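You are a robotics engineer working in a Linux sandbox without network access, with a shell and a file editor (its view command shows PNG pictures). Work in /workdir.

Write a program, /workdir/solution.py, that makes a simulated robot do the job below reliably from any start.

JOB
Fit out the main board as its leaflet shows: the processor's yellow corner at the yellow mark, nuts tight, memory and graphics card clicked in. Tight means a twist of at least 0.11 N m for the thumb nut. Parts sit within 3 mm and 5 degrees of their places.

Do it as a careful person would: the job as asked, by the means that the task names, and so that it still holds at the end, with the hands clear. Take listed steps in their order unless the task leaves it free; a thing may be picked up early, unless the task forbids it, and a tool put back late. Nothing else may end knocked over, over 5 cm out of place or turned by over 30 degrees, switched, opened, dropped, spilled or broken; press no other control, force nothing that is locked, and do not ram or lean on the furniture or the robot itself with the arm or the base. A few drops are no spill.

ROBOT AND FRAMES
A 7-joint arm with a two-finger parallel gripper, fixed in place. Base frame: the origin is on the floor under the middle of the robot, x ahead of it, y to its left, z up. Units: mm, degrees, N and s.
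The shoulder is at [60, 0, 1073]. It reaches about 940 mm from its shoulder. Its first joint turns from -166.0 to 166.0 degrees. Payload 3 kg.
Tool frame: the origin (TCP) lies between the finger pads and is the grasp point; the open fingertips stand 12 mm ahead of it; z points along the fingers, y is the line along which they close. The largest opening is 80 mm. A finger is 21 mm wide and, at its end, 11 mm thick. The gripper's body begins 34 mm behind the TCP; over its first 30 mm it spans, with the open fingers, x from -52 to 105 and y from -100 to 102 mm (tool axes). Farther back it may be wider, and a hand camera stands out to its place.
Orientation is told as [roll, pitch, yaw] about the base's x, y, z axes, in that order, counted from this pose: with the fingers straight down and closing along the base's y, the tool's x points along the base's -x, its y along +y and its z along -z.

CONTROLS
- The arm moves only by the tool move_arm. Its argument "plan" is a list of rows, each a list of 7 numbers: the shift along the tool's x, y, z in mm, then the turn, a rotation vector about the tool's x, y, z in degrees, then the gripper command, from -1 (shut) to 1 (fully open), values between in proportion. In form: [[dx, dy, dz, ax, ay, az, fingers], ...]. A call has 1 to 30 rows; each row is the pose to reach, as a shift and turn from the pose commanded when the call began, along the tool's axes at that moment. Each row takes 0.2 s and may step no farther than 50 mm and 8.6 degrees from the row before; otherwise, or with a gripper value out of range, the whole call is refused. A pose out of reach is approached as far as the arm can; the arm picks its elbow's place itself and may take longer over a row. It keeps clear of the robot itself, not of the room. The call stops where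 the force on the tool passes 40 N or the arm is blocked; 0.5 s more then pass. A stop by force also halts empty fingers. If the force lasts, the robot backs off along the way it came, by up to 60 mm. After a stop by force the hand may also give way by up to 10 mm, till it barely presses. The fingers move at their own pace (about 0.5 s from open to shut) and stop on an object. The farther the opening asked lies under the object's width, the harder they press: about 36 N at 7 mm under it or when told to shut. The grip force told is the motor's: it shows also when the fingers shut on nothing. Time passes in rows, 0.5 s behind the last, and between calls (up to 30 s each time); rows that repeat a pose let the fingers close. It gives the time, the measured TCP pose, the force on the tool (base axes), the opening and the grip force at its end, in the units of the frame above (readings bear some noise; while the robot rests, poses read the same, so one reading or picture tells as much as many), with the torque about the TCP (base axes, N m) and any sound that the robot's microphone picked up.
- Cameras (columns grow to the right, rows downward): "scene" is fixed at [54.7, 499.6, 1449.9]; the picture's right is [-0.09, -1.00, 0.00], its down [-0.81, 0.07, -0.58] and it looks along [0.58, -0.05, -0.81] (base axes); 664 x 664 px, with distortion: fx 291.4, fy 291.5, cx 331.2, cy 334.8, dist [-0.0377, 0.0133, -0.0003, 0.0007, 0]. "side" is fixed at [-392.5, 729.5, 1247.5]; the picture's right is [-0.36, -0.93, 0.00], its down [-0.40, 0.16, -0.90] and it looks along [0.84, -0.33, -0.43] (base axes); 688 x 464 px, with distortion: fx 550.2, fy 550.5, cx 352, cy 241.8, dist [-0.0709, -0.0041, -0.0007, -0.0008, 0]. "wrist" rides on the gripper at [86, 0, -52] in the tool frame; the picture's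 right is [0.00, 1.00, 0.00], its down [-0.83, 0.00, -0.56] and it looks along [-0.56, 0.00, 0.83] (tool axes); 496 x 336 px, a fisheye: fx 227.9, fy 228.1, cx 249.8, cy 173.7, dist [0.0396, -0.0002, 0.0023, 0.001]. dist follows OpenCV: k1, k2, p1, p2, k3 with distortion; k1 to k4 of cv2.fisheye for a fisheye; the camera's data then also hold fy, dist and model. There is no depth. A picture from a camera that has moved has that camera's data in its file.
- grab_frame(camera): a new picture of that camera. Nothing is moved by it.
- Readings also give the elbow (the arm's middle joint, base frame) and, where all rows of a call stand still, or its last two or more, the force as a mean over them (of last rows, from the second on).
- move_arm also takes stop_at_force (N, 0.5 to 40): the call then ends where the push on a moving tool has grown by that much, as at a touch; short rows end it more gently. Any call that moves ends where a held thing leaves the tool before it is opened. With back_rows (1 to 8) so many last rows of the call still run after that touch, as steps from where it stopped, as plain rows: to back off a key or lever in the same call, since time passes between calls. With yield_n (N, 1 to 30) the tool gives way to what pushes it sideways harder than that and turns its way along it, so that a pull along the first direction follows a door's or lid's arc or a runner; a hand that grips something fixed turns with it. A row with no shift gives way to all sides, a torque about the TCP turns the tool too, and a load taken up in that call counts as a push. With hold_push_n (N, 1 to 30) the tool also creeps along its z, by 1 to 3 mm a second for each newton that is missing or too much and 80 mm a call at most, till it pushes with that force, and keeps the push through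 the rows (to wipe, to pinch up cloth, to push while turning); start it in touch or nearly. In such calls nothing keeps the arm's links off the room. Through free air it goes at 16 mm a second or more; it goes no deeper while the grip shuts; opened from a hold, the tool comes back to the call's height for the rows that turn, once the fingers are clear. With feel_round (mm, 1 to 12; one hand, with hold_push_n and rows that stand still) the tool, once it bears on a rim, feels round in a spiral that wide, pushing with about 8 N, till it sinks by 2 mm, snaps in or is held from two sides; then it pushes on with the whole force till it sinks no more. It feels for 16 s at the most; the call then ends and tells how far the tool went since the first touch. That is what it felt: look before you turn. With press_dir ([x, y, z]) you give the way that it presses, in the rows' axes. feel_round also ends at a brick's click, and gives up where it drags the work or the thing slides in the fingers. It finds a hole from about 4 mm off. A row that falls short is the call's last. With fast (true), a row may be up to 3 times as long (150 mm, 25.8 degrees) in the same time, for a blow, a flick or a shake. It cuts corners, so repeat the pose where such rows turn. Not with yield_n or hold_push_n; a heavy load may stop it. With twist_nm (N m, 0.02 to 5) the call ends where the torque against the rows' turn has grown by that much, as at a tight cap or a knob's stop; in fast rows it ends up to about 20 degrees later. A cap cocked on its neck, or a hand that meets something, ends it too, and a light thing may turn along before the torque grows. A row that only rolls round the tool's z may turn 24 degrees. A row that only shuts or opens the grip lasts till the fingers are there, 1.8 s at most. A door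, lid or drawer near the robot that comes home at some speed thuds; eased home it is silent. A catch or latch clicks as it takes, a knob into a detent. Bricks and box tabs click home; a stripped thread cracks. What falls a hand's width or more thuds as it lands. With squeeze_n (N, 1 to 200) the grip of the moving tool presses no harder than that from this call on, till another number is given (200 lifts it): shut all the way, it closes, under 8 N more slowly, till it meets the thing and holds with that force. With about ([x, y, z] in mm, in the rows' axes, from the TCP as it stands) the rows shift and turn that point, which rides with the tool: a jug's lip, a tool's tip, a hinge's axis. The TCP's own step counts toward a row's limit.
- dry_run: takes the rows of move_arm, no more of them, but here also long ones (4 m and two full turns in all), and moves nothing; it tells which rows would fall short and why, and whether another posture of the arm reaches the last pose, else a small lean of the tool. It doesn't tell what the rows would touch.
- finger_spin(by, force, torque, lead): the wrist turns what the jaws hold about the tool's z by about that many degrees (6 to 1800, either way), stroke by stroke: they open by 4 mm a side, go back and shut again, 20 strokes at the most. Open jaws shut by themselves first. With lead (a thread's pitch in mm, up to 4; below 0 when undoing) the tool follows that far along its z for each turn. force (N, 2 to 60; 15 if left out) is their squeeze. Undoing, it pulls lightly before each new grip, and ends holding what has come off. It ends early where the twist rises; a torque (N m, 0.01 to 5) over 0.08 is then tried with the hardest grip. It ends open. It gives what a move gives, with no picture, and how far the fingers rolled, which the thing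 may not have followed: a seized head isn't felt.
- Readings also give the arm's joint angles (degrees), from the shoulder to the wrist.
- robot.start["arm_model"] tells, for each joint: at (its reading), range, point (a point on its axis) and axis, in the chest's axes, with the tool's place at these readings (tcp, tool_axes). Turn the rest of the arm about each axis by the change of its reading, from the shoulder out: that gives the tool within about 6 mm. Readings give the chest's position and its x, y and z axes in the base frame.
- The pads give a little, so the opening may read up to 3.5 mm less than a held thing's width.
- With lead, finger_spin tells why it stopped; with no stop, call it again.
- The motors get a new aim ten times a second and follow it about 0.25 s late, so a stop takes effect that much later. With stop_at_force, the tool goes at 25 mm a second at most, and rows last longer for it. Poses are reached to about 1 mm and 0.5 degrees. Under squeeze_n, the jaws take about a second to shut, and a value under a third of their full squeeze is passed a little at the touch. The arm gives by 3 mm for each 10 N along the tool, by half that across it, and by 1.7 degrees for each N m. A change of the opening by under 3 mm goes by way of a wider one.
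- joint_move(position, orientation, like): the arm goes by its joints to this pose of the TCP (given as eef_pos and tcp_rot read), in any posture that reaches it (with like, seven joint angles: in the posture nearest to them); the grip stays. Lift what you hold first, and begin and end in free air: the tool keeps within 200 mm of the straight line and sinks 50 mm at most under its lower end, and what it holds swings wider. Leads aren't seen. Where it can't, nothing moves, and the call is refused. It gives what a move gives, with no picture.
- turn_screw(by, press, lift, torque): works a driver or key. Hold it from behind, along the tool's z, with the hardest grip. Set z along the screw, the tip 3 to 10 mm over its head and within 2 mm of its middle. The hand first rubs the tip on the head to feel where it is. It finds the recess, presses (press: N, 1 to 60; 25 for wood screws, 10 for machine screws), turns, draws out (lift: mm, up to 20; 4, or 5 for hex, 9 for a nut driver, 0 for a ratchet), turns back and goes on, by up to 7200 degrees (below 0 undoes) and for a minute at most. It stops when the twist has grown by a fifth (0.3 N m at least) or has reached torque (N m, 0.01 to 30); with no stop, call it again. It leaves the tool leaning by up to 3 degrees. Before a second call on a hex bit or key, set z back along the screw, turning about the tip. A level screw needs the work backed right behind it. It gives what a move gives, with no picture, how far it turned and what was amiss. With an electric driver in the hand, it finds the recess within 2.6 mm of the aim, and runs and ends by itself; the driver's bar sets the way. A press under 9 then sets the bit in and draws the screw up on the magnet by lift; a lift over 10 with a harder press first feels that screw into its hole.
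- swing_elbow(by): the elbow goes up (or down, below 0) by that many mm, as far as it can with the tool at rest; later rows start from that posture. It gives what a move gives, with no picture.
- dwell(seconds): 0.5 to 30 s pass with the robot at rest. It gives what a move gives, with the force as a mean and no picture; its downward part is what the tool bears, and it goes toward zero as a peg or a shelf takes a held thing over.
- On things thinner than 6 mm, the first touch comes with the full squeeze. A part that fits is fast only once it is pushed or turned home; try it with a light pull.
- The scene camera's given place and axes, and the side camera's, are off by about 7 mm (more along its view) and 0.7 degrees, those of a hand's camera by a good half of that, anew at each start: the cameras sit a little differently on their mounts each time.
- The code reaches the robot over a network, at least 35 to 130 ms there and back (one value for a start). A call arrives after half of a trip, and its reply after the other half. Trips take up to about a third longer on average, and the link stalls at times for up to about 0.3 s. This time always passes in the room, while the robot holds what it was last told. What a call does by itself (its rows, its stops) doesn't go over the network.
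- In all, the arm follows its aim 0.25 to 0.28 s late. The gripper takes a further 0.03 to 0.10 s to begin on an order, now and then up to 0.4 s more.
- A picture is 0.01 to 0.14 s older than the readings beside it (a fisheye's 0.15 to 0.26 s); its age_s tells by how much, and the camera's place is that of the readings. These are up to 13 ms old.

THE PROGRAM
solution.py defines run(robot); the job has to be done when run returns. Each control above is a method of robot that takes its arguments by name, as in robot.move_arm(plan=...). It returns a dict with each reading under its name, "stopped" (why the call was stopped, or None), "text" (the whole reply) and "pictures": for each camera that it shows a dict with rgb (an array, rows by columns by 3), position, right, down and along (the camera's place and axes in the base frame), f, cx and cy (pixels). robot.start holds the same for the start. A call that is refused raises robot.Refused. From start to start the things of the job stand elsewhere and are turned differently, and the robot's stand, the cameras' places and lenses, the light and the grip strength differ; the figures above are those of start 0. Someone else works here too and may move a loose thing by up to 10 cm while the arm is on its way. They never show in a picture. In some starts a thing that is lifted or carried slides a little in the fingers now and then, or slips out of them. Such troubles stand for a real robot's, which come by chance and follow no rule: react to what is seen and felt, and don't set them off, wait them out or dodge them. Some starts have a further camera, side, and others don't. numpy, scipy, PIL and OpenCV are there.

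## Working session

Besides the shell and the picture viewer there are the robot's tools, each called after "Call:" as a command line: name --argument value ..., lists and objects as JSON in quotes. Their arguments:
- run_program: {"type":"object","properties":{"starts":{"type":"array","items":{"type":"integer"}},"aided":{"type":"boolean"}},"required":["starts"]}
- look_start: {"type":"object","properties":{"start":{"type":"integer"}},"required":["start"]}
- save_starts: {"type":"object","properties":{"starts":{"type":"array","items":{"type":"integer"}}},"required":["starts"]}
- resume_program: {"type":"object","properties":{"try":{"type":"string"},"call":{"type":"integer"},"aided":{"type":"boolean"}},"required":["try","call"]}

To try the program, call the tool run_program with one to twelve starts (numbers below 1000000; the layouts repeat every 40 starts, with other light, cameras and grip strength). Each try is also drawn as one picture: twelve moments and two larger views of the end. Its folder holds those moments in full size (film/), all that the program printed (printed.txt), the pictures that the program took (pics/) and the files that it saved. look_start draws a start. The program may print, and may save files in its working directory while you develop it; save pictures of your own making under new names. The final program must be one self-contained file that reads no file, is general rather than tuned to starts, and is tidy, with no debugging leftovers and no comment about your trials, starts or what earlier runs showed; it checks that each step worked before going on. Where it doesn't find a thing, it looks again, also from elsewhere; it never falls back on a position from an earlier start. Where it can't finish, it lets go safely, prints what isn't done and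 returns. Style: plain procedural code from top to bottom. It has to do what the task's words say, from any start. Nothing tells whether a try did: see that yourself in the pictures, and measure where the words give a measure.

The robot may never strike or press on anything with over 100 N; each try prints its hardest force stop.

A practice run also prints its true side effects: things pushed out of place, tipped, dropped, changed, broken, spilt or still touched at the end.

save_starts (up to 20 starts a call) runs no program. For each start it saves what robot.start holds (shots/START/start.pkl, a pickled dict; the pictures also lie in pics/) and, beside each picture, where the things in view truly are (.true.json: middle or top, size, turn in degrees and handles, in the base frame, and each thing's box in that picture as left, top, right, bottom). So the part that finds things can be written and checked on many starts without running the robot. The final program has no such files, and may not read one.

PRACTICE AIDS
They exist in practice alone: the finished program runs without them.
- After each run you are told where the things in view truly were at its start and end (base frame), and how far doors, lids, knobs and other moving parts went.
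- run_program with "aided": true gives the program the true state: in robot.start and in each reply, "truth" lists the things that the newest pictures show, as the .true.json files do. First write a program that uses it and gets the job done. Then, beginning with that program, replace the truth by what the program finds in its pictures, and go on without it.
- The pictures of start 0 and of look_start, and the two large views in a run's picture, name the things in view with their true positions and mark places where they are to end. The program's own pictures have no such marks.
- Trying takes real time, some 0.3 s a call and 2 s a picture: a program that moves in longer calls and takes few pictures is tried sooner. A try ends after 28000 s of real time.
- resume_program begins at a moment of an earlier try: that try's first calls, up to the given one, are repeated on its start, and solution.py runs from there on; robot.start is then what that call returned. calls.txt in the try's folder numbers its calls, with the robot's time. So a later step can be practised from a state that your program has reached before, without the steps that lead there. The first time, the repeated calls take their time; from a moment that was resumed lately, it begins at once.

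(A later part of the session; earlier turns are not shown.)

```bash
cd /workdir && ls && wc -l src/*.py dev/*.py && cat build.sh
```

```text
__pycache__
build.sh
dev
pics
runs
shots
solution.py
src
start0
tab.py
    60 src/10_geometry.py
   307 src/20_vision.py
   164 src/30_models.py
    74 src/35_room.py
   170 src/40_motion.py
   216 src/50_find.py
   319 src/60_handle.py
    87 src/65_drag.py
   235 src/70_fit.py
    69 dev/ba.py
    49 dev/base.py
    28 dev/cal.py
     7 dev/ed.py
    93 dev/env.py
    15 dev/geo.py
    10 dev/layouts.py
    24 dev/lib.py
    15 dev/mont.py
    16 dev/nutset.py
    14 dev/startcrop.py
     6 dev/t_all.py
    44 dev/t_blk.py
    27 dev/t_cpu.py
    12 dev/t_cpu2.py
    29 dev/t_nut.py
    49 dev/t_nut2.py
    17 dev/t_torque.py
    20 dev/t_views.py
    63 dev/tail_common.py
  2239 total
#!/bin/bash
# build.sh [tail files...]
cd /workdir; cat src/*.py "$@" > solution.py; python3 -m py_compile solution.py
```

```bash
cd /workdir && cat src/10_geometry.py src/20_vision.py
```

```text
import cv2
import numpy as np
from scipy.spatial.transform import Rotation

UP = np.array([0.0, 0.0, 1.0])
DOWNWARD = np.diag([-1.0, 1.0, -1.0, 1.0])  # the tool with tcp_rot = [0, 0, 0]


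# ---------------------------------------------------------------- frames (4 x 4 matrices, mm and degrees)

def frame(at=(0, 0, 0), turn=(0, 0, 0)):
    """A frame from a place and a rotation vector."""
    result = np.eye(4)
    result[:3, :3] = Rotation.from_rotvec(np.array(turn, float), degrees=True).as_matrix()
    result[:3, 3] = at
    return result


def shift(x=0.0, y=0.0, z=0.0):
    return frame((x, y, z))


def spin(x=0.0, y=0.0, z=0.0):
    return frame(turn=(x, y, z))


def inverse(pose):
    return np.linalg.inv(pose)


def carry(pose, points):
    """Points given in a frame, told in the frame's parent."""
    return np.asarray(points, float) @ pose[:3, :3].T + pose[:3, 3]


def turn_of(pose):
    return Rotation.from_matrix(pose[:3, :3]).as_rotvec(degrees=True)


def yaw_of(pose):
    return np.degrees(np.arctan2(-pose[0, 1], pose[1, 1]))


def tilt_of(pose):
    return np.degrees(np.arccos(np.clip(pose[2, 2], -1, 1)))


def wrap(angle):
    return (angle + 180.0) % 360.0 - 180.0


def unit(vectors):
    vectors = np.asarray(vectors, float)
    return vectors / np.maximum(np.linalg.norm(vectors, axis=-1, keepdims=True), 1e-9)


def gap(first, second):
    """Distance and angle between two frames."""
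    step = inverse(first) @ second
    return np.linalg.norm(step[:3, 3]), np.linalg.norm(turn_of(step))


# ---------------------------------------------------------------- pictures

GAMMA = 2.2


def make_view(picture, tool=None, width=80.0):
    """A picture with its lens and its frame; a wrist picture also keeps the tool's frame and the opening."""
    told = np.eye(4)
    told[:3, :3] = Rotation.from_matrix(np.array([picture[k] for k in ("right", "down", "along")]).T).as_matrix()
    told[:3, 3] = picture["position"]
    image = cv2.GaussianBlur(np.asarray(picture["rgb"], np.float32) ** GAMMA, (0, 0), 0.5) ** (1 / GAMMA)
    return {"image": image, "told": told, "tool": tool, "width": width,
            "focus": np.array([picture["f"], picture.get("fy", picture["f"])]),
            "middle": np.array([picture["cx"], picture["cy"]]),
            "dist": np.array(picture.get("dist", np.zeros(5)), float), "fisheye": picture.get("model") == "fisheye"}


def by_hue(view):
    """The view by its yellowness alone; in it, brass looks the same in light and shade."""
    image = view["image"]
    yellow = image[..., :2].min(2)
    return dict(view, image=130 * np.dstack([yellow, yellow, image[..., 2]]) / (image.mean(2, keepdims=True) + 15))


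def camera_of(view):
    return view["told"] if view["tool"] is None else view["tool"] @ state["mount"]


def to_pixels(view, local):
    """Pixels of points given in the camera's frame."""
    k = view["dist"]
    if view["fisheye"]:
        radius = np.maximum(np.hypot(local[..., 0], local[..., 1]), 1e-9)
        angle = np.arctan2(radius, local[..., 2])
        a2 = angle ** 2
        flat = local[..., :2] * (angle * (1 + a2 * (k[0] + a2 * (k[1] + a2 * (k[2] + a2 * k[3])))) / radius)[..., None]
    else:
        x, y = np.moveaxis(local[..., :2] / np.maximum(local[..., 2:], 1e-3), -1, 0)
        r2 = np.minimum(x * x + y * y, 4.0)
        gain = 1 + r2 * (k[0] + r2 * (k[1] + r2 * k[4]))
        flat = np.stack([x * gain + 2 * k[2] * x * y + k[3] * (r2 + 2 * x * x),
                         y * gain + 2 * k[3] * x * y + k[2] * (r2 + 2 * y * y)], -1)
    return flat * view["focus"] + view["middle"]


def project(view, points):
    return to_pixels(view, carry(inverse(camera_of(view)), points))


def colours_at(view, pixels):
    flat = pixels.reshape(-1, 2).astype(np.float32)
    padded = np.resize(flat, (len(flat) // 1000 + 1, 1000, 2))
    colours = cv2.remap(view["image"], padded, None, cv2.INTER_LINEAR, borderMode=cv2.BORDER_REPLICATE)
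    return colours.reshape(-1, 3)[:len(flat)].reshape(*pixels.shape[:-1], 3)


def hidden_by(eye, points, boxes):
    """Which points lie behind one of the boxes (low and high corners), seen from the eye."""
    rays = points - eye
    rays = np.where(np.abs(rays) < 1e-9, 1e-9, rays)
    hidden = np.zeros(points.shape[:-1], bool)
    for low, high in boxes:
        near, far = (np.array(low) - eye) / rays, (np.array(high) - eye) / rays
        enter, leave = np.minimum(near, far).max(-1), np.maximum(near, far).min(-1)
        hidden |= (enter < leave) & (enter < 1) & (leave > 0)
    return hidden


def finger_boxes(width, margin=0.0):
    """The fingers in the tool frame, at this opening."""
    boxes = []
    for inner, outer, top, tip in ((0, 12, -11, 12), (4, 20, -22, -8), (10, 27, -36, -18)):
        for side in (-1, 1):
            low, high = sorted((side * (width / 2 + inner), side * (width / 2 + outer)))
            boxes.append((np.array([-10.5, low, top]) - margin, np.array([10.5, high, tip]) + margin))
    return boxes


def in_sight(view, points):
    """Which points fall inside the picture and are not behind the hand."""
    camera = camera_of(view)
    local = carry(inverse(camera), points)
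    pixels = to_pixels(view, local)
    size = np.array(view["image"].shape[1::-1])
    seen = (local[..., 2] > 5) & (pixels > 3).all(-1) & (pixels < size - 4).all(-1)
    if view["tool"] is not None:
        to_tool = inverse(view["tool"])
        seen &= np.linalg.norm(pixels - view["middle"], axis=-1) < 0.49 * size[0]
        boxes = finger_boxes(view["width"], 1.5) + [((-26, -102, -105), (26, 102, -32))]
        seen &= ~hidden_by(carry(to_tool, camera[:3, 3]), carry(to_tool, points), boxes)
    return seen


# ---------------------------------------------------------------- outlines, and fitting them to pictures
# An outline is a table with a row for each edge point: its place, the edge's direction, the direction
# into the face, the face's normal, and the mix of red, green and blue that is higher inside than outside.

def edge(start, end, normal, mix, step=2.0, margin=0.8):
    """A straight edge with its face on the left, seen against the normal."""
    start, end = np.array(start, float), np.array(end, float)
    length = np.linalg.norm(end - start)
    along = (end - start) / length
    count = max(1, round((length - 2 * margin) / step))
    places = start + np.outer(margin + (np.arange(count) + 0.5) / count * (length - 2 * margin), along)
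    return np.c_[places, np.tile(np.r_[along, np.cross(normal, along), normal, mix], (count, 1))]


def chain(corners, z, mix, steps, margin=0.8):
    """Edges of a level face, from corner to corner counterclockwise."""
    return np.vstack([edge((*a, z), (*b, z), UP, mix, step, margin) for a, b, step in zip(corners, corners[1:], steps)])


def polygon(corners, z, mix, step=2.0):
    return chain([*corners, corners[0]], z, mix, [step] * len(corners))


def rectangle(x0, x1, y0, y1, z, mix, step=2.0):
    return polygon([(x0, y0), (x1, y0), (x1, y1), (x0, y1)], z, mix, step)


def disc(x, y, z, radius, mix, count=12):
    angle = np.arange(count) * 2 * np.pi / count
    out = np.c_[np.cos(angle), np.sin(angle), np.zeros(count)]
    return np.c_[out * radius + (x, y, z), np.cross(UP, out), -out, np.tile(np.r_[UP, mix], (count, 1))]


def box_contour(eye, low, high, mix, step=3.0):
    """The edges that bound a box as the eye sees it."""
    low, high = np.array(low, float), np.array(high, float)
    middle, half, axes = (low + high) / 2, (high - low) / 2, np.eye(3)
    rows = []
    for normal in (*axes, *-axes):
        for side in (*axes, *-axes):
            if normal @ side == 0 and (eye - middle) @ normal > half @ abs(normal) \
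                    and (eye - middle) @ side <= half @ abs(side):
                along = np.cross(normal, side)
                part = edge(middle + half * (normal + side - along), middle + half * (normal + side + along),
                            normal, mix, step)
                sight = unit(eye - part[:, :3])
                part[:, 6:9], part[:, 9:12] = unit(np.cross(sight, along)), sight
                rows.append(part)
    return np.vstack(rows)


def drum_contour(eye, radius, bottom, top, mix, count=16):
    """The edges that bound an upright cylinder as the eye sees it."""
    rims = [disc(0, 0, z, radius, mix, count) for z in (bottom, top)]
    facing = ((rims[0][:, :2] - eye[:2]) * rims[0][:, 6:8]).sum(1) > 0
    rows = [rims[0][facing != (eye[2] < bottom)], rims[1][facing != (eye[2] > top)]]
    if not facing.any():
        rows = [rims[int(eye[2] > top)]]
    else:
        swing = np.degrees(np.arccos(min(radius / np.hypot(*eye[:2]), 1)))
        for side in (-1, 1):
            out = carry(spin(z=side * swing), unit(eye * (1, 1, 0)))
            rows.append(edge(radius * out + bottom * UP, radius * out + top * UP, np.cross(out, UP), mix))
            rows[-1][:, 6:9] = -out
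    rows = np.vstack(rows)
    rows[:, 9:12] = unit(eye - rows[:, :3])
    inward = unit(np.cross(rows[:, 9:12], rows[:, 3:6]))
    rows[:, 6:9] = inward * np.sign((inward * ((bottom + top) / 2 * UP - rows[:, :3])).sum(1, keepdims=True))
    return rows


def behind_drum(eye, points, radius, bottom, top):
    """Which points have an upright cylinder on their line of sight, before or behind them."""
    line = points[:, None] + np.linspace(-40, 40, 161)[:, None] * unit(eye - points)[:, None]
    return ((np.hypot(line[..., 0], line[..., 1]) < radius) & (line[..., 2] > bottom) & (line[..., 2] < top)).any(1)


def placed(pose, outline):
    """An outline moved by a frame."""
    turned = (outline[:, 3:12].reshape(-1, 3, 3) @ pose[:3, :3].T).reshape(-1, 9)
    return np.c_[carry(pose, outline[:, :3]), turned, outline[:, 12:]]


def half_light(view, pixels, along, across):
    """Edge pixels moved across their edges to where the light is half the one side's and half the other's."""
    for _ in range(2):
        line = pixels[:, None] + np.linspace(-2.2, 2.2, 9)[:, None] * across[:, None]
        light = sum(colours_at(view, line + k * along[:, None]) ** GAMMA for k in (-0.7, 0.7))
        light -= light[:, :1]
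        blend = np.clip((light * light[:, -1:]).sum(2) / ((light[:, -1:] ** 2).sum(2) + 1), 0, 1)
        pixels = pixels + np.clip(2.2 - 0.55 * (blend.sum(1, keepdims=True) - 0.5), -0.8, 0.8) * across
    return pixels


def match_edges(view, outline, pose, reach):
    """For each edge point in sight: the nearest fitting edge in the picture, within reach pixels."""
    eye = carry(inverse(pose), camera_of(view)[:3, 3])
    rows = outline(eye) if callable(outline) else outline
    rows = rows[(unit(eye - rows[:, :3]) * rows[:, 9:12]).sum(1) > 0.12]
    rows = rows[in_sight(view, carry(pose, rows[:, :3]))]
    pixels, ahead, inside = (project(view, carry(pose, rows[:, :3] + d))
                             for d in (0, 0.2 * rows[:, 3:6], 0.2 * rows[:, 6:9]))
    along = unit(ahead - pixels)
    across = along[:, ::-1] * (1, -1)
    across *= np.sign((across * (inside - pixels)).sum(1, keepdims=True))
    steps = np.arange(-reach - 1, reach + 1.01, 0.5)
    line = pixels[:, None] + steps[:, None] * across[:, None]
    colours = sum(colours_at(view, line + k * along[:, None]) for k in (-0.7, 0.7)) / 2
    level = (colours * rows[:, None, 12:15]).sum(2)
    rise = level[:, 3:] - level[:, :-3]
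    steps = (steps[3:] + steps[:-3]) / 2
    left, peak, right = rise[:, :-2], rise[:, 1:-1], rise[:, 2:]
    merit = np.where((peak >= left) & (peak > right), peak, 0) * np.exp(-0.5 * (steps[1:-1] / reach) ** 2)
    best = np.arange(len(rows)), merit.argmax(1)
    left, peak, right = left[best], peak[best], right[best]
    offset = steps[1:-1][best[1]] + 0.25 * (right - left) / np.maximum(2 * peak - left - right, 1e-3)
    weight = np.clip((peak / (colours.mean((1, 2)) + 30) - 0.025) / 0.08, 0, 1) * (merit[best] > 0)
    goal = half_light(view, pixels + np.clip(offset, -reach, reach)[:, None] * across, along, across)
    return {"rows": rows, "across": across, "goal": goal, "weight": weight}


def misses(views, matches, pose, mount):
    """How many pixels each edge point lies off its match."""
    return np.concatenate([
        ((to_pixels(view, carry(inverse(view["tool"] @ mount) @ pose, match["rows"][:, :3])) - match["goal"])
         * match["across"]).sum(1) for view, match in zip(views, matches)])


def fit(outline, guess, views, slack, reaches=(6, 4, 3, 2, 2), mount_slack=(0,) * 6, axes=None):
    """Moves the outline from the guess till it lies on the wrist pictures' edges.

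    slack tells how far the guess may be off along and about the axes; mount_slack does so for the camera's
    mount, which is then corrected too. Returns the pose and the share of the edge points that were found.
    """
    pivot = shift(*guess[:3, 3]) if axes is None else axes
    spread = np.array([*slack, *mount_slack], float)
    free = np.flatnonzero(spread)
    values, mount = np.zeros(12), state["mount"]

    def frames(v):
        return pivot @ frame(v[:3], v[3:6]) @ inverse(pivot) @ guess, mount @ frame(v[6:9], v[9:])

    for reach in reaches:
        matches = [match_edges(view, outline, frames(values)[0], reach) for view in views]
        weight = np.concatenate([match["weight"] for match in matches])
        if len(weight) < 6:
            return guess, 0.0
        miss = misses(views, matches, *frames(values))
        slope = np.array([misses(views, matches, *frames(values + 0.01 * np.eye(12)[i])) - miss
                          for i in free]).T / 0.01
        step, prior = np.zeros(len(free)), 1 / spread[free] ** 2
        for scale in reach * np.array([0.6, 0.4, 0.25, 0.2, 0.2]):
            trust = weight / (1 + ((miss + slope @ step) / scale) ** 2) ** 2
            step = -np.linalg.solve(slope.T @ (slope * trust[:, None]) + np.diag(prior),
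                                    slope.T @ (trust * miss) + prior * values[free])
        values[free] += step
        pose, state["mount"] = frames(values)
    return pose, float(np.mean(weight * np.exp(-0.5 * ((miss + slope @ step) / 0.7) ** 2)))


def search(outline, middle, span, step, turns, view, probe, keep=5):
    """Of the turns on a level grid round a place: the poses at which the outline best parts inside from outside."""
    offsets = np.arange(-span, span + 0.01, step)
    places = np.array([(x, y, 0) for x in offsets for y in offsets]) + middle
    camera, merits = camera_of(view), []
    for turn in turns:
        rows = outline(carry(inverse(turn), camera[:3, 3] - middle)) if callable(outline) else outline
        rows = rows[np.linspace(0, len(rows) - 1, min(len(rows), 110)).astype(int)]
        probes = carry(turn, rows[:, :3] + probe * np.array([1, -1])[:, None, None] * rows[:, 6:9])
        local = (probes @ camera[:3, :3])[:, None] + carry(inverse(camera), places)[:, None]
        inside, outside = colours_at(view, to_pixels(view, local.astype(np.float32)))
        contrast = ((inside - outside) * rows[:, 12:15]).sum(2) / ((inside + outside).mean(2) / 2 + 30)
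        merits.append(np.clip(contrast / 0.2, -0.5, 1).mean(1))
    chosen = []
    for index in np.argsort(-np.concatenate(merits))[:300]:
        pose = shift(*places[index % len(places)]) @ turns[index // len(places)]
        if len(chosen) < keep and all(np.greater(gap(pose, other), (2.5 * probe, 12)).any() for other in chosen):
            chosen.append(pose)
    return chosen


def yawed(yaws, pose=np.eye(4)):
    return [spin(z=yaw) @ pose for yaw in yaws]


def best_fit(outline, guesses, views, slack, **options):
    return max((fit(outline, guess, views, slack, **options) for guess in guesses), key=lambda found: found[1])


def plan_picture(view, middle, span, step):
    """The level plane round a place as the view shows it: the grid's points and their colours, black if unseen."""
    offsets = np.arange(-span, span + 0.01, step)
    points = np.stack([*np.meshgrid(offsets, offsets, indexing="ij"), np.zeros((len(offsets),) * 2)], -1) + middle
    return points, colours_at(view, project(view, points)) * in_sight(view, points)[..., None]


def tint(colours, mix):
    """How strongly the colours hold a mix, whatever their brightness."""
    return colours @ np.array(mix, np.float32) / (colours.mean(-1) + 15)


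def patches(view, middle, span, mix, least, size, count=3):
    """Middles of the patches, about size mm wide, whose tint passes the least; the plainest first."""
    step = max(size / 12, span / 200)
    points, colours = plan_picture(view, middle, span, step)
    mask = np.clip((tint(colours, mix) - least) / 0.1 + 0.5, 0, 1).astype(np.float32)
    inner, outer = (cv2.GaussianBlur(mask, (0, 0), k * size / step, borderType=cv2.BORDER_CONSTANT) for k in (0.33, 0.8))
    fill, found = inner - 0.8 * outer, []
    while len(found) < count and fill.max() > 0.08:
        found.append(points[np.unravel_index(fill.argmax(), fill.shape)])
        fill[np.linalg.norm(points - found[-1], axis=-1) < size] = 0
    return found
```

```bash
cd /workdir && cat src/30_models.py src/35_room.py
```

```text
# ---------------------------------------------------------------- the things' shapes (mm)

BRIGHT, DARK = (0.4, 0.3, 0.3), (-0.4, -0.3, -0.3)
NOT_GREEN, GREEN = (1, 0, 0), (-0.7, 1, -0.3)
YELLOW, RED, BLUE, PINK = (0.6, 0.4, -1), (1, -0.7, -0.3), (-1, 0.3, 0.7), (0.9, -1.5, 0.6)
GOLD, BRASS, SILVER = (0.35, 0.2, -1), (0.08, 0.92, -1), (-0.2, 0.4, 0.8)

TABLE_Z = 740.0


def block_of(x, y, half_x, half_y, bottom, top):
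    """A box as its low and high corners."""
    return np.array([x - half_x, y - half_y, bottom], float), np.array([x + half_x, y + half_y, top], float)


# Main board: origin in the middle of its green face, x toward the port block, y toward the graphics slot.
BOARD_Z = TABLE_Z + 27.4
STUDS = [(-39, -63), (39, 15), (39, -63), (-39, 15)]
SLOTS_X = (-69, 69)


def board_outline():
    guide = np.vstack([edge((23.55, 12, 5.9), (23.55, 23.55, 5.9), UP, NOT_GREEN),
                       edge((23.55, 23.55, 5.9), (12, 23.55, 5.9), UP, NOT_GREEN),
                       edge((20.3, 20.3, 5.9), (20.3, 12, 5.9), UP, BRIGHT),
                       edge((12, 20.3, 5.9), (20.3, 20.3, 5.9), UP, BRIGHT)])
    return np.vstack([
        polygon([(-35.1, -49.5), (-25.3, -58.9), (-25.3, -49.5)], 0.2, YELLOW),
        disc(0, 36, 3.9, 9.6, NOT_GREEN, 24),
        rectangle(-36.9, 60.9, 61.4, 70.5, 10.45, NOT_GREEN, 4),
        rectangle(-50, 50, -89.35, -86.75, 10.8, BRIGHT, 8),
        *[placed(shift(0, -24) @ spin(z=yaw), guide) for yaw in (0, 90, 180, 270)],
        *[disc(x, -80.9, 5.45, 2.5, BRIGHT, 6) for x in range(-27, 28, 9)],
        *[disc(x, y, 10.75, 5.3, NOT_GREEN) for x, y in STUDS],
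        *[disc(x, y, 1.75, 2.3, YELLOW, 6) for x in (-96, 96) for y in (-96, 96)],
        *[rectangle(x - 4.3, x + 4.3, -96.85, -87.95, 13.1, RED) for x in SLOTS_X],
        *[rectangle(x - 4.3, x + 4.3, 39.9, 48.85, 13.1, NOT_GREEN) for x in SLOTS_X]])


BOARD = board_outline()
BOARD_BOXES = [block_of(0, 0, 112.5, 112.5, -27, -0.5), block_of(95.5, -29, 8.5, 59, 0, 19.5),
               block_of(-94.5, -42.5, 5.5, 26.5, 0, 12), block_of(0, -92.5, 50, 5.5, 0, 10),
               block_of(10, 91, 60, 5.5, 0, 11.7), block_of(12, 66, 48, 4, 0, 9.5),
               *[block_of(x, -24, 4, 72, 0, 8) for x in SLOTS_X]]

# Parts holder: origin in the middle of its pink face, y away from the robot.
HOLDER_Z = TABLE_Z + 9
HOLDER = np.vstack([placed(spin(z=yaw), edge((15 - half, -other, 0), (half - 15, -other, 0), UP, PINK, 6))
                    for yaw, half, other in ((0, 122.4, 160), (90, 160, 122.4), (180, 122.4, 160), (270, 160, 122.4))])
PEDESTAL = (59.3, -120.3)
HOLDER_BOXES = [block_of(0, 0, 122.5, 160, -9, 0), block_of(*PEDESTAL, 15, 15, 0, 9), block_of(45, 0, 20, 20, 0, 6),
                *[block_of(x, -128, 2, 2, 0, 8) for x in (7, -30, -67, -104)],
                *[block_of(x, y, 10.5, 8.5, 0, 15) for x in (-97.5, -47.5) for y in (-51, 39)],
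                *[block_of(x, y, 10, 4, 0, 30) for x in (-52, 50) for y in (94, 141)]]


# The parts have their origins in their middles, and their axes as they lie on the board.

def processor_outline(eye):
    return np.vstack([polygon([(-18.2, -18.2), (-3.3, -18.2), (-18.2, -3.3)], 2.6, YELLOW, 1.5),
                      rectangle(-19.3, 19.3, -19.3, 19.3, 2.0, SILVER, 3)])


def cooler_outline(eye):
    arm = np.vstack([disc(55.2, 0, -6.55, 2.65, DARK, 8), np.roll(disc(55.2, 0, -6.55, 7.45, SILVER, 14), 3, 0)[:7],
                     edge((38, -7.45, -6.55), (55, -7.45, -6.55), UP, SILVER, 3),
                     edge((55, 7.45, -6.55), (38, 7.45, -6.55), UP, SILVER, 3)])
    arms = np.vstack([placed(spin(z=yaw), arm) for yaw in (45, 135, 225, 315)])
    side = np.vstack([edge((22.05, -16, 9.5), (22.05, 16, 9.5), UP, BLUE, 4), disc(17.5, 17.5, 9.9, 1.7, NOT_GREEN, 6)])
    return np.vstack([arms[~hidden_by(eye, arms[:, :3], [block_of(0, 0, 25, 25, -6, 9)])],
                      *[placed(spin(z=yaw), side) for yaw in (0, 90, 180, 270)],
                      *[disc(x, 0, 12.3, 8.15, NOT_GREEN, 20) for x in (-10.5, 10.5)],
                      *[disc(x, 0, 12.3, 2.65, DARK, 8) for x in (-10.5, 10.5)]])


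def nut_outline(eye):
    head, neck = drum_contour(eye, 7.9, 1.1, 13, GOLD, 24), drum_contour(eye, 5.05, -12.8, 1.1, GOLD)
    return np.vstack([head[~behind_drum(eye, head[:, :3], 5.5, -13, -1)],
                      neck[~behind_drum(eye, neck[:, :3], 8.5, 0.5, 13)]])


def stick_face(side):
    """A frame in a memory stick: x along it, y toward its top, z out of the face on that side."""
    return spin(y=90 * side) @ spin(z=90 * side)


def memory_outline(eye):
    side = 1 if eye[0] > 0 else -1
    cap = box_contour(eye, (-3.48, -61.1, 15.2), (3.48, -42.1, 20.5), RED, 1.2)
    cap[cap[:, 2] < 15.3, 0] = 3.48 * side
    if abs(unit(eye)[0]) < 0.62:
        return np.vstack([cap, chain([(3.47, -42), (3.47, 61.1), (-3.47, 61.1), (-3.47, -42)], 20.5, SILVER, (4, 1, 4))])
    bar = box_contour(eye, (-3.48, -42, 15.2), (3.48, 61.1, 20.5), SILVER, 6)
    face = np.vstack([chain([(-61.2, 9), (-61.2, -13.6), (61.2, -13.6), (61.2, 9)], 3.4, BRIGHT, (4, 7, 4)),
                      chain([(-66.2, -16.5), (-66.2, -20.1), (66.2, -20.1), (66.2, -16.5)], 0.65, GOLD, (2, 7, 2))])
    return np.vstack([cap[::2], bar[bar[:, 2] > 17], placed(stick_face(side), face)])


def card_outline(eye):
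    stripes = [polygon([(x, -30), (x + 5.5, -30), (x + 25.55, 33.1), (x + 20.05, 33.1)], 0, BLUE, 7)
               for x in (-71.3, -61.35, -51.4)]
    plate = np.vstack([*stripes, rectangle(-84.15, 79.9, -43, 45.95, 0, BRIGHT, 10)])
    rows = [placed(shift(y=-18.4) @ spin(x=90), plate)]
    for x, top, left, right in ((-66.3, 5.1, -5.2, 1.7), (-59.6, 5.1, 1.7, -2), (-47.1, 5.7, 2.8, -3.5),
                                (-37.85, 5.7, 3.1, -4.5), (-18.6, 5.7, 3.1, 2.5)):  # the stems of the maker's name
        rows += [chain([(x + 1.1, right), (x + 1.1, top), (x - 1.1, top), (x - 1.1, left)], 50.05, BRIGHT, (2, 2, 2), 0.4),
                 chain([(x - 1.1, -5.2), (x + 1.1, -5.2)], 50.05, BRIGHT, (2,))]
    rim = chain([(80, 15.35), (-84.1, 15.35), (-84.1, -15.35), (80, -15.35)], 46.8, DARK, (6.5, 4, 6.5))
    rim[:, 9:12] = unit(eye - rim[:, :3])
    rim[:, 6:9] = unit(np.cross(rim[:, 9:12], rim[:, 3:6]))
    rim[:, :3] -= 3 * rim[:, 6:9]  # the cover's edges are rounded
    rows.append(rim[rim[:, 8] < 0.05])
    if eye[0] > 75:  # the bracket's top
        rows.append(chain([(84.7, 18.2), (83.25, 18.2), (83.25, -18.2), (84.7, -18.2)], 56.7, BRIGHT, (2, 2.5, 2), 0.4))
    if eye[0] > 88:  # its ports
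        rows += [placed(shift(84.55) @ spin(y=90), rectangle(z, z + 16, -12.55, -6.3, 0, DARK, 4)) for z in (-32.5, -7.9)]
    return np.vstack(rows)


def tipped(angle, height, yaw_step):
    return [(frame(turn=angle * np.array(axis)), height, yaw_step) for axis in ((1, 0, 0), (-1, 0, 0), (0, 1, 0), (0, -1, 0))]


# For each part: its outline and boxes; the coloured spot that gives it away (place, mix, least tint, size);
# the ways it rests (turn, height of its middle, step between the yaws tried) and how far such a pose may be off;
# the ways it may lie after a fall; and the places that the holder has for it.
PARTS = {
    "processor": {
        "outline": processor_outline, "boxes": [block_of(0, 0, 20, 20, -2, 2)],
        "spot": ((-13.2, -13.2, 2.6), GOLD, 0.14, 10), "rests": [(spin(), 7, 6)], "slack": (5, 5, 5, 1, 1, 5),
        "falls": [(spin(), 16, 6), *tipped(18, 9, 6)], "homes": [(*PEDESTAL, 11)]},
    "water block": {
        "outline": cooler_outline,
        "boxes": [block_of(0, 0, 25, 25, -12, 10),
                  *[block_of(x * k, y * k, 7, 7, -9, -7) for x in (-1, 1) for y in (-1, 1) for k in (30, 39)]],
        "spot": ((0, 0, 10), BLUE, 0.12, 44), "rests": [(spin(), 16, 6)], "slack": (6, 6, 6, 6, 6, 6),
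        "falls": [(spin(), 30, 6), *tipped(18, 24, 6)], "homes": [(45, 0, 18)]},
    "thumb nut": {
        "outline": nut_outline, "boxes": [block_of(0, 0, 7, 7, 1, 13), block_of(0, 0, 4.5, 4.5, -13, 1)],
        "spot": ((0, 0, 3), BRASS, 0.42, 20),
        "rests": [(spin(), 13, 360), (spin(x=180), 13, 360), (spin(x=90), 8, 20)], "slack": (4, 4, 0.5, 0.5, 0.5, 10),
        "falls": [(spin(x=tilt), height, 20) for tilt, height in ((30, 14), (65, 12), (90, 16), (115, 11))], "homes": []},
    "memory stick": {
        "outline": memory_outline, "boxes": [block_of(0, 0, 3.3, 66.5, -20.5, 20.5)],
        "spot": ((0, -51.7, 18), PINK, 0.62, 14), "rests": [(spin(), 20.5, 2)], "slack": (4, 4, 0.7, 0.3, 0.3, 4),
        "falls": [(spin(), 32, 3), *[(spin(x=pitch) @ spin(y=side * tilt), height, 3) for side in (-1, 1)
                                     for pitch, tilt, height in ((0, 90, 4), (0, 90, 19), (0, 60, 13), (0, 30, 20),
                                                                 (13, 85, 17), (-13, 85, 17))]],
        "homes": [(-47.5, -5, 20.5), (-97.5, -5, 20.5)]},
    "graphics card": {
        "outline": card_outline, "boxes": [block_of(-1, 0, 86, 18.5, -56, 50), block_of(84, 0, 1, 18.5, 50, 57)],
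        "spot": ((-47, -18.5, 4), BLUE, 0.12, 34), "rests": [(spin(), 56, 4)], "slack": (8, 8, 2, 2, 1, 5),
        "falls": [(spin(), 66, 4)], "homes": [(3, 117.8, 56.4)]},
}
FALLEN_SLACK = (8, 8, 8, 12, 12, 8)

# The leaflet's steps: each part and its place on the board.
STEPS = [("processor", shift(0, -24, 5.4)),
         ("water block", shift(0, -24, 19.4)),
         *[("thumb nut", shift(x, y, 25.9)) for x, y in STUDS],
         *[("memory stick", shift(x, -24, 22.9)) for x in SLOTS_X],
         ("graphics card", shift(12, 80, 58.5))]


# ---------------------------------------------------------------- keeping clear of things

def box_points(boxes, step):
    """Points that fill the boxes."""
    grids = [np.meshgrid(*[np.linspace(a, b, int(np.ceil((b - a) / step)) + 1) for a, b in zip(low, high)])
             for low, high in boxes]
    return np.vstack([np.stack(grid, -1).reshape(-1, 3) for grid in grids])


HAND_BOXES = [block_of(0, 0, 26, 102, -46, -34), block_of(0, 0, 32, 102, -110, -46), block_of(0, 0, 50, 50, -220, -110),
              block_of(70, 0, 44, 15, -90, -42), block_of(-41, 0, 11, 15, -90, -44)]
HAND_POINTS = box_points(HAND_BOXES, 14)


def hand_points(opening):
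    """Points of the hand in the tool frame."""
    return np.vstack([HAND_POINTS, box_points(finger_boxes(opening), 6)])


def moving_points():
    """Points of the hand as it is now, and of what it holds."""
    held, points = state["held"], hand_points(state["width"])
    return np.vstack([points, carry(held["pose"], box_points(PARTS[held["kind"]]["boxes"], 10))]) if held else points


def fitted_things():
    return [(state["board"] @ place, PARTS[kind]["boxes"]) for kind, place in state["fitted"]]


def loose_things(parts):
    return [(part["pose"], PARTS[part["kind"]]["boxes"]) for part in parts]


def obstacles(but=None):
    """The known things as frames with their boxes."""
    things = [(np.eye(4), [block_of(0, 0, 2000, 2000, TABLE_Z - 200, TABLE_Z)])]
    things += [(state[name], boxes) for name, boxes in (("board", BOARD_BOXES), ("holder", HOLDER_BOXES)) if name in state]
    return things + loose_things(part for part in state["loose"] if part is not but) + fitted_things()


def clearance(points, things):
    """The least distance from the points to the things, up to 30 mm."""
    least = 30.0
    for pose, boxes in things:
        local = carry(inverse(pose), points)
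        low, high = np.min([box[0] for box in boxes], 0) - least, np.max([box[1] for box in boxes], 0) + least
        local = local[((local > low) & (local < high)).all(1)]
        for low, high in boxes if len(local) else ():
            beyond = np.maximum(low - local, local - high)
            least = min(least, (np.linalg.norm(np.maximum(beyond, 0), axis=1) + np.minimum(beyond.max(1), 0)).min())
    return least


def room_along(poses, points, things):
    return clearance(np.vstack([carry(pose, points) for pose in poses]), things)


def lies_on(name, half_x, half_y, place):
    return (np.abs(carry(inverse(state[name]), place)[:2]) < (half_x, half_y)).all()


def on_holder(place):
    return lies_on("holder", 122.5, 160, place)


def ground_under(place):
    """The height of the face that a thing at this place would rest on."""
    if lies_on("board", 112.5, 112.5, place):
        return BOARD_Z
    spot = carry(inverse(state["holder"]), place)[:2]
    tops = [high[2] for low, high in HOLDER_BOXES[:3] if (spot > low[:2]).all() and (spot < high[:2]).all()]
    return HOLDER_Z + max(tops) if tops else TABLE_Z
```

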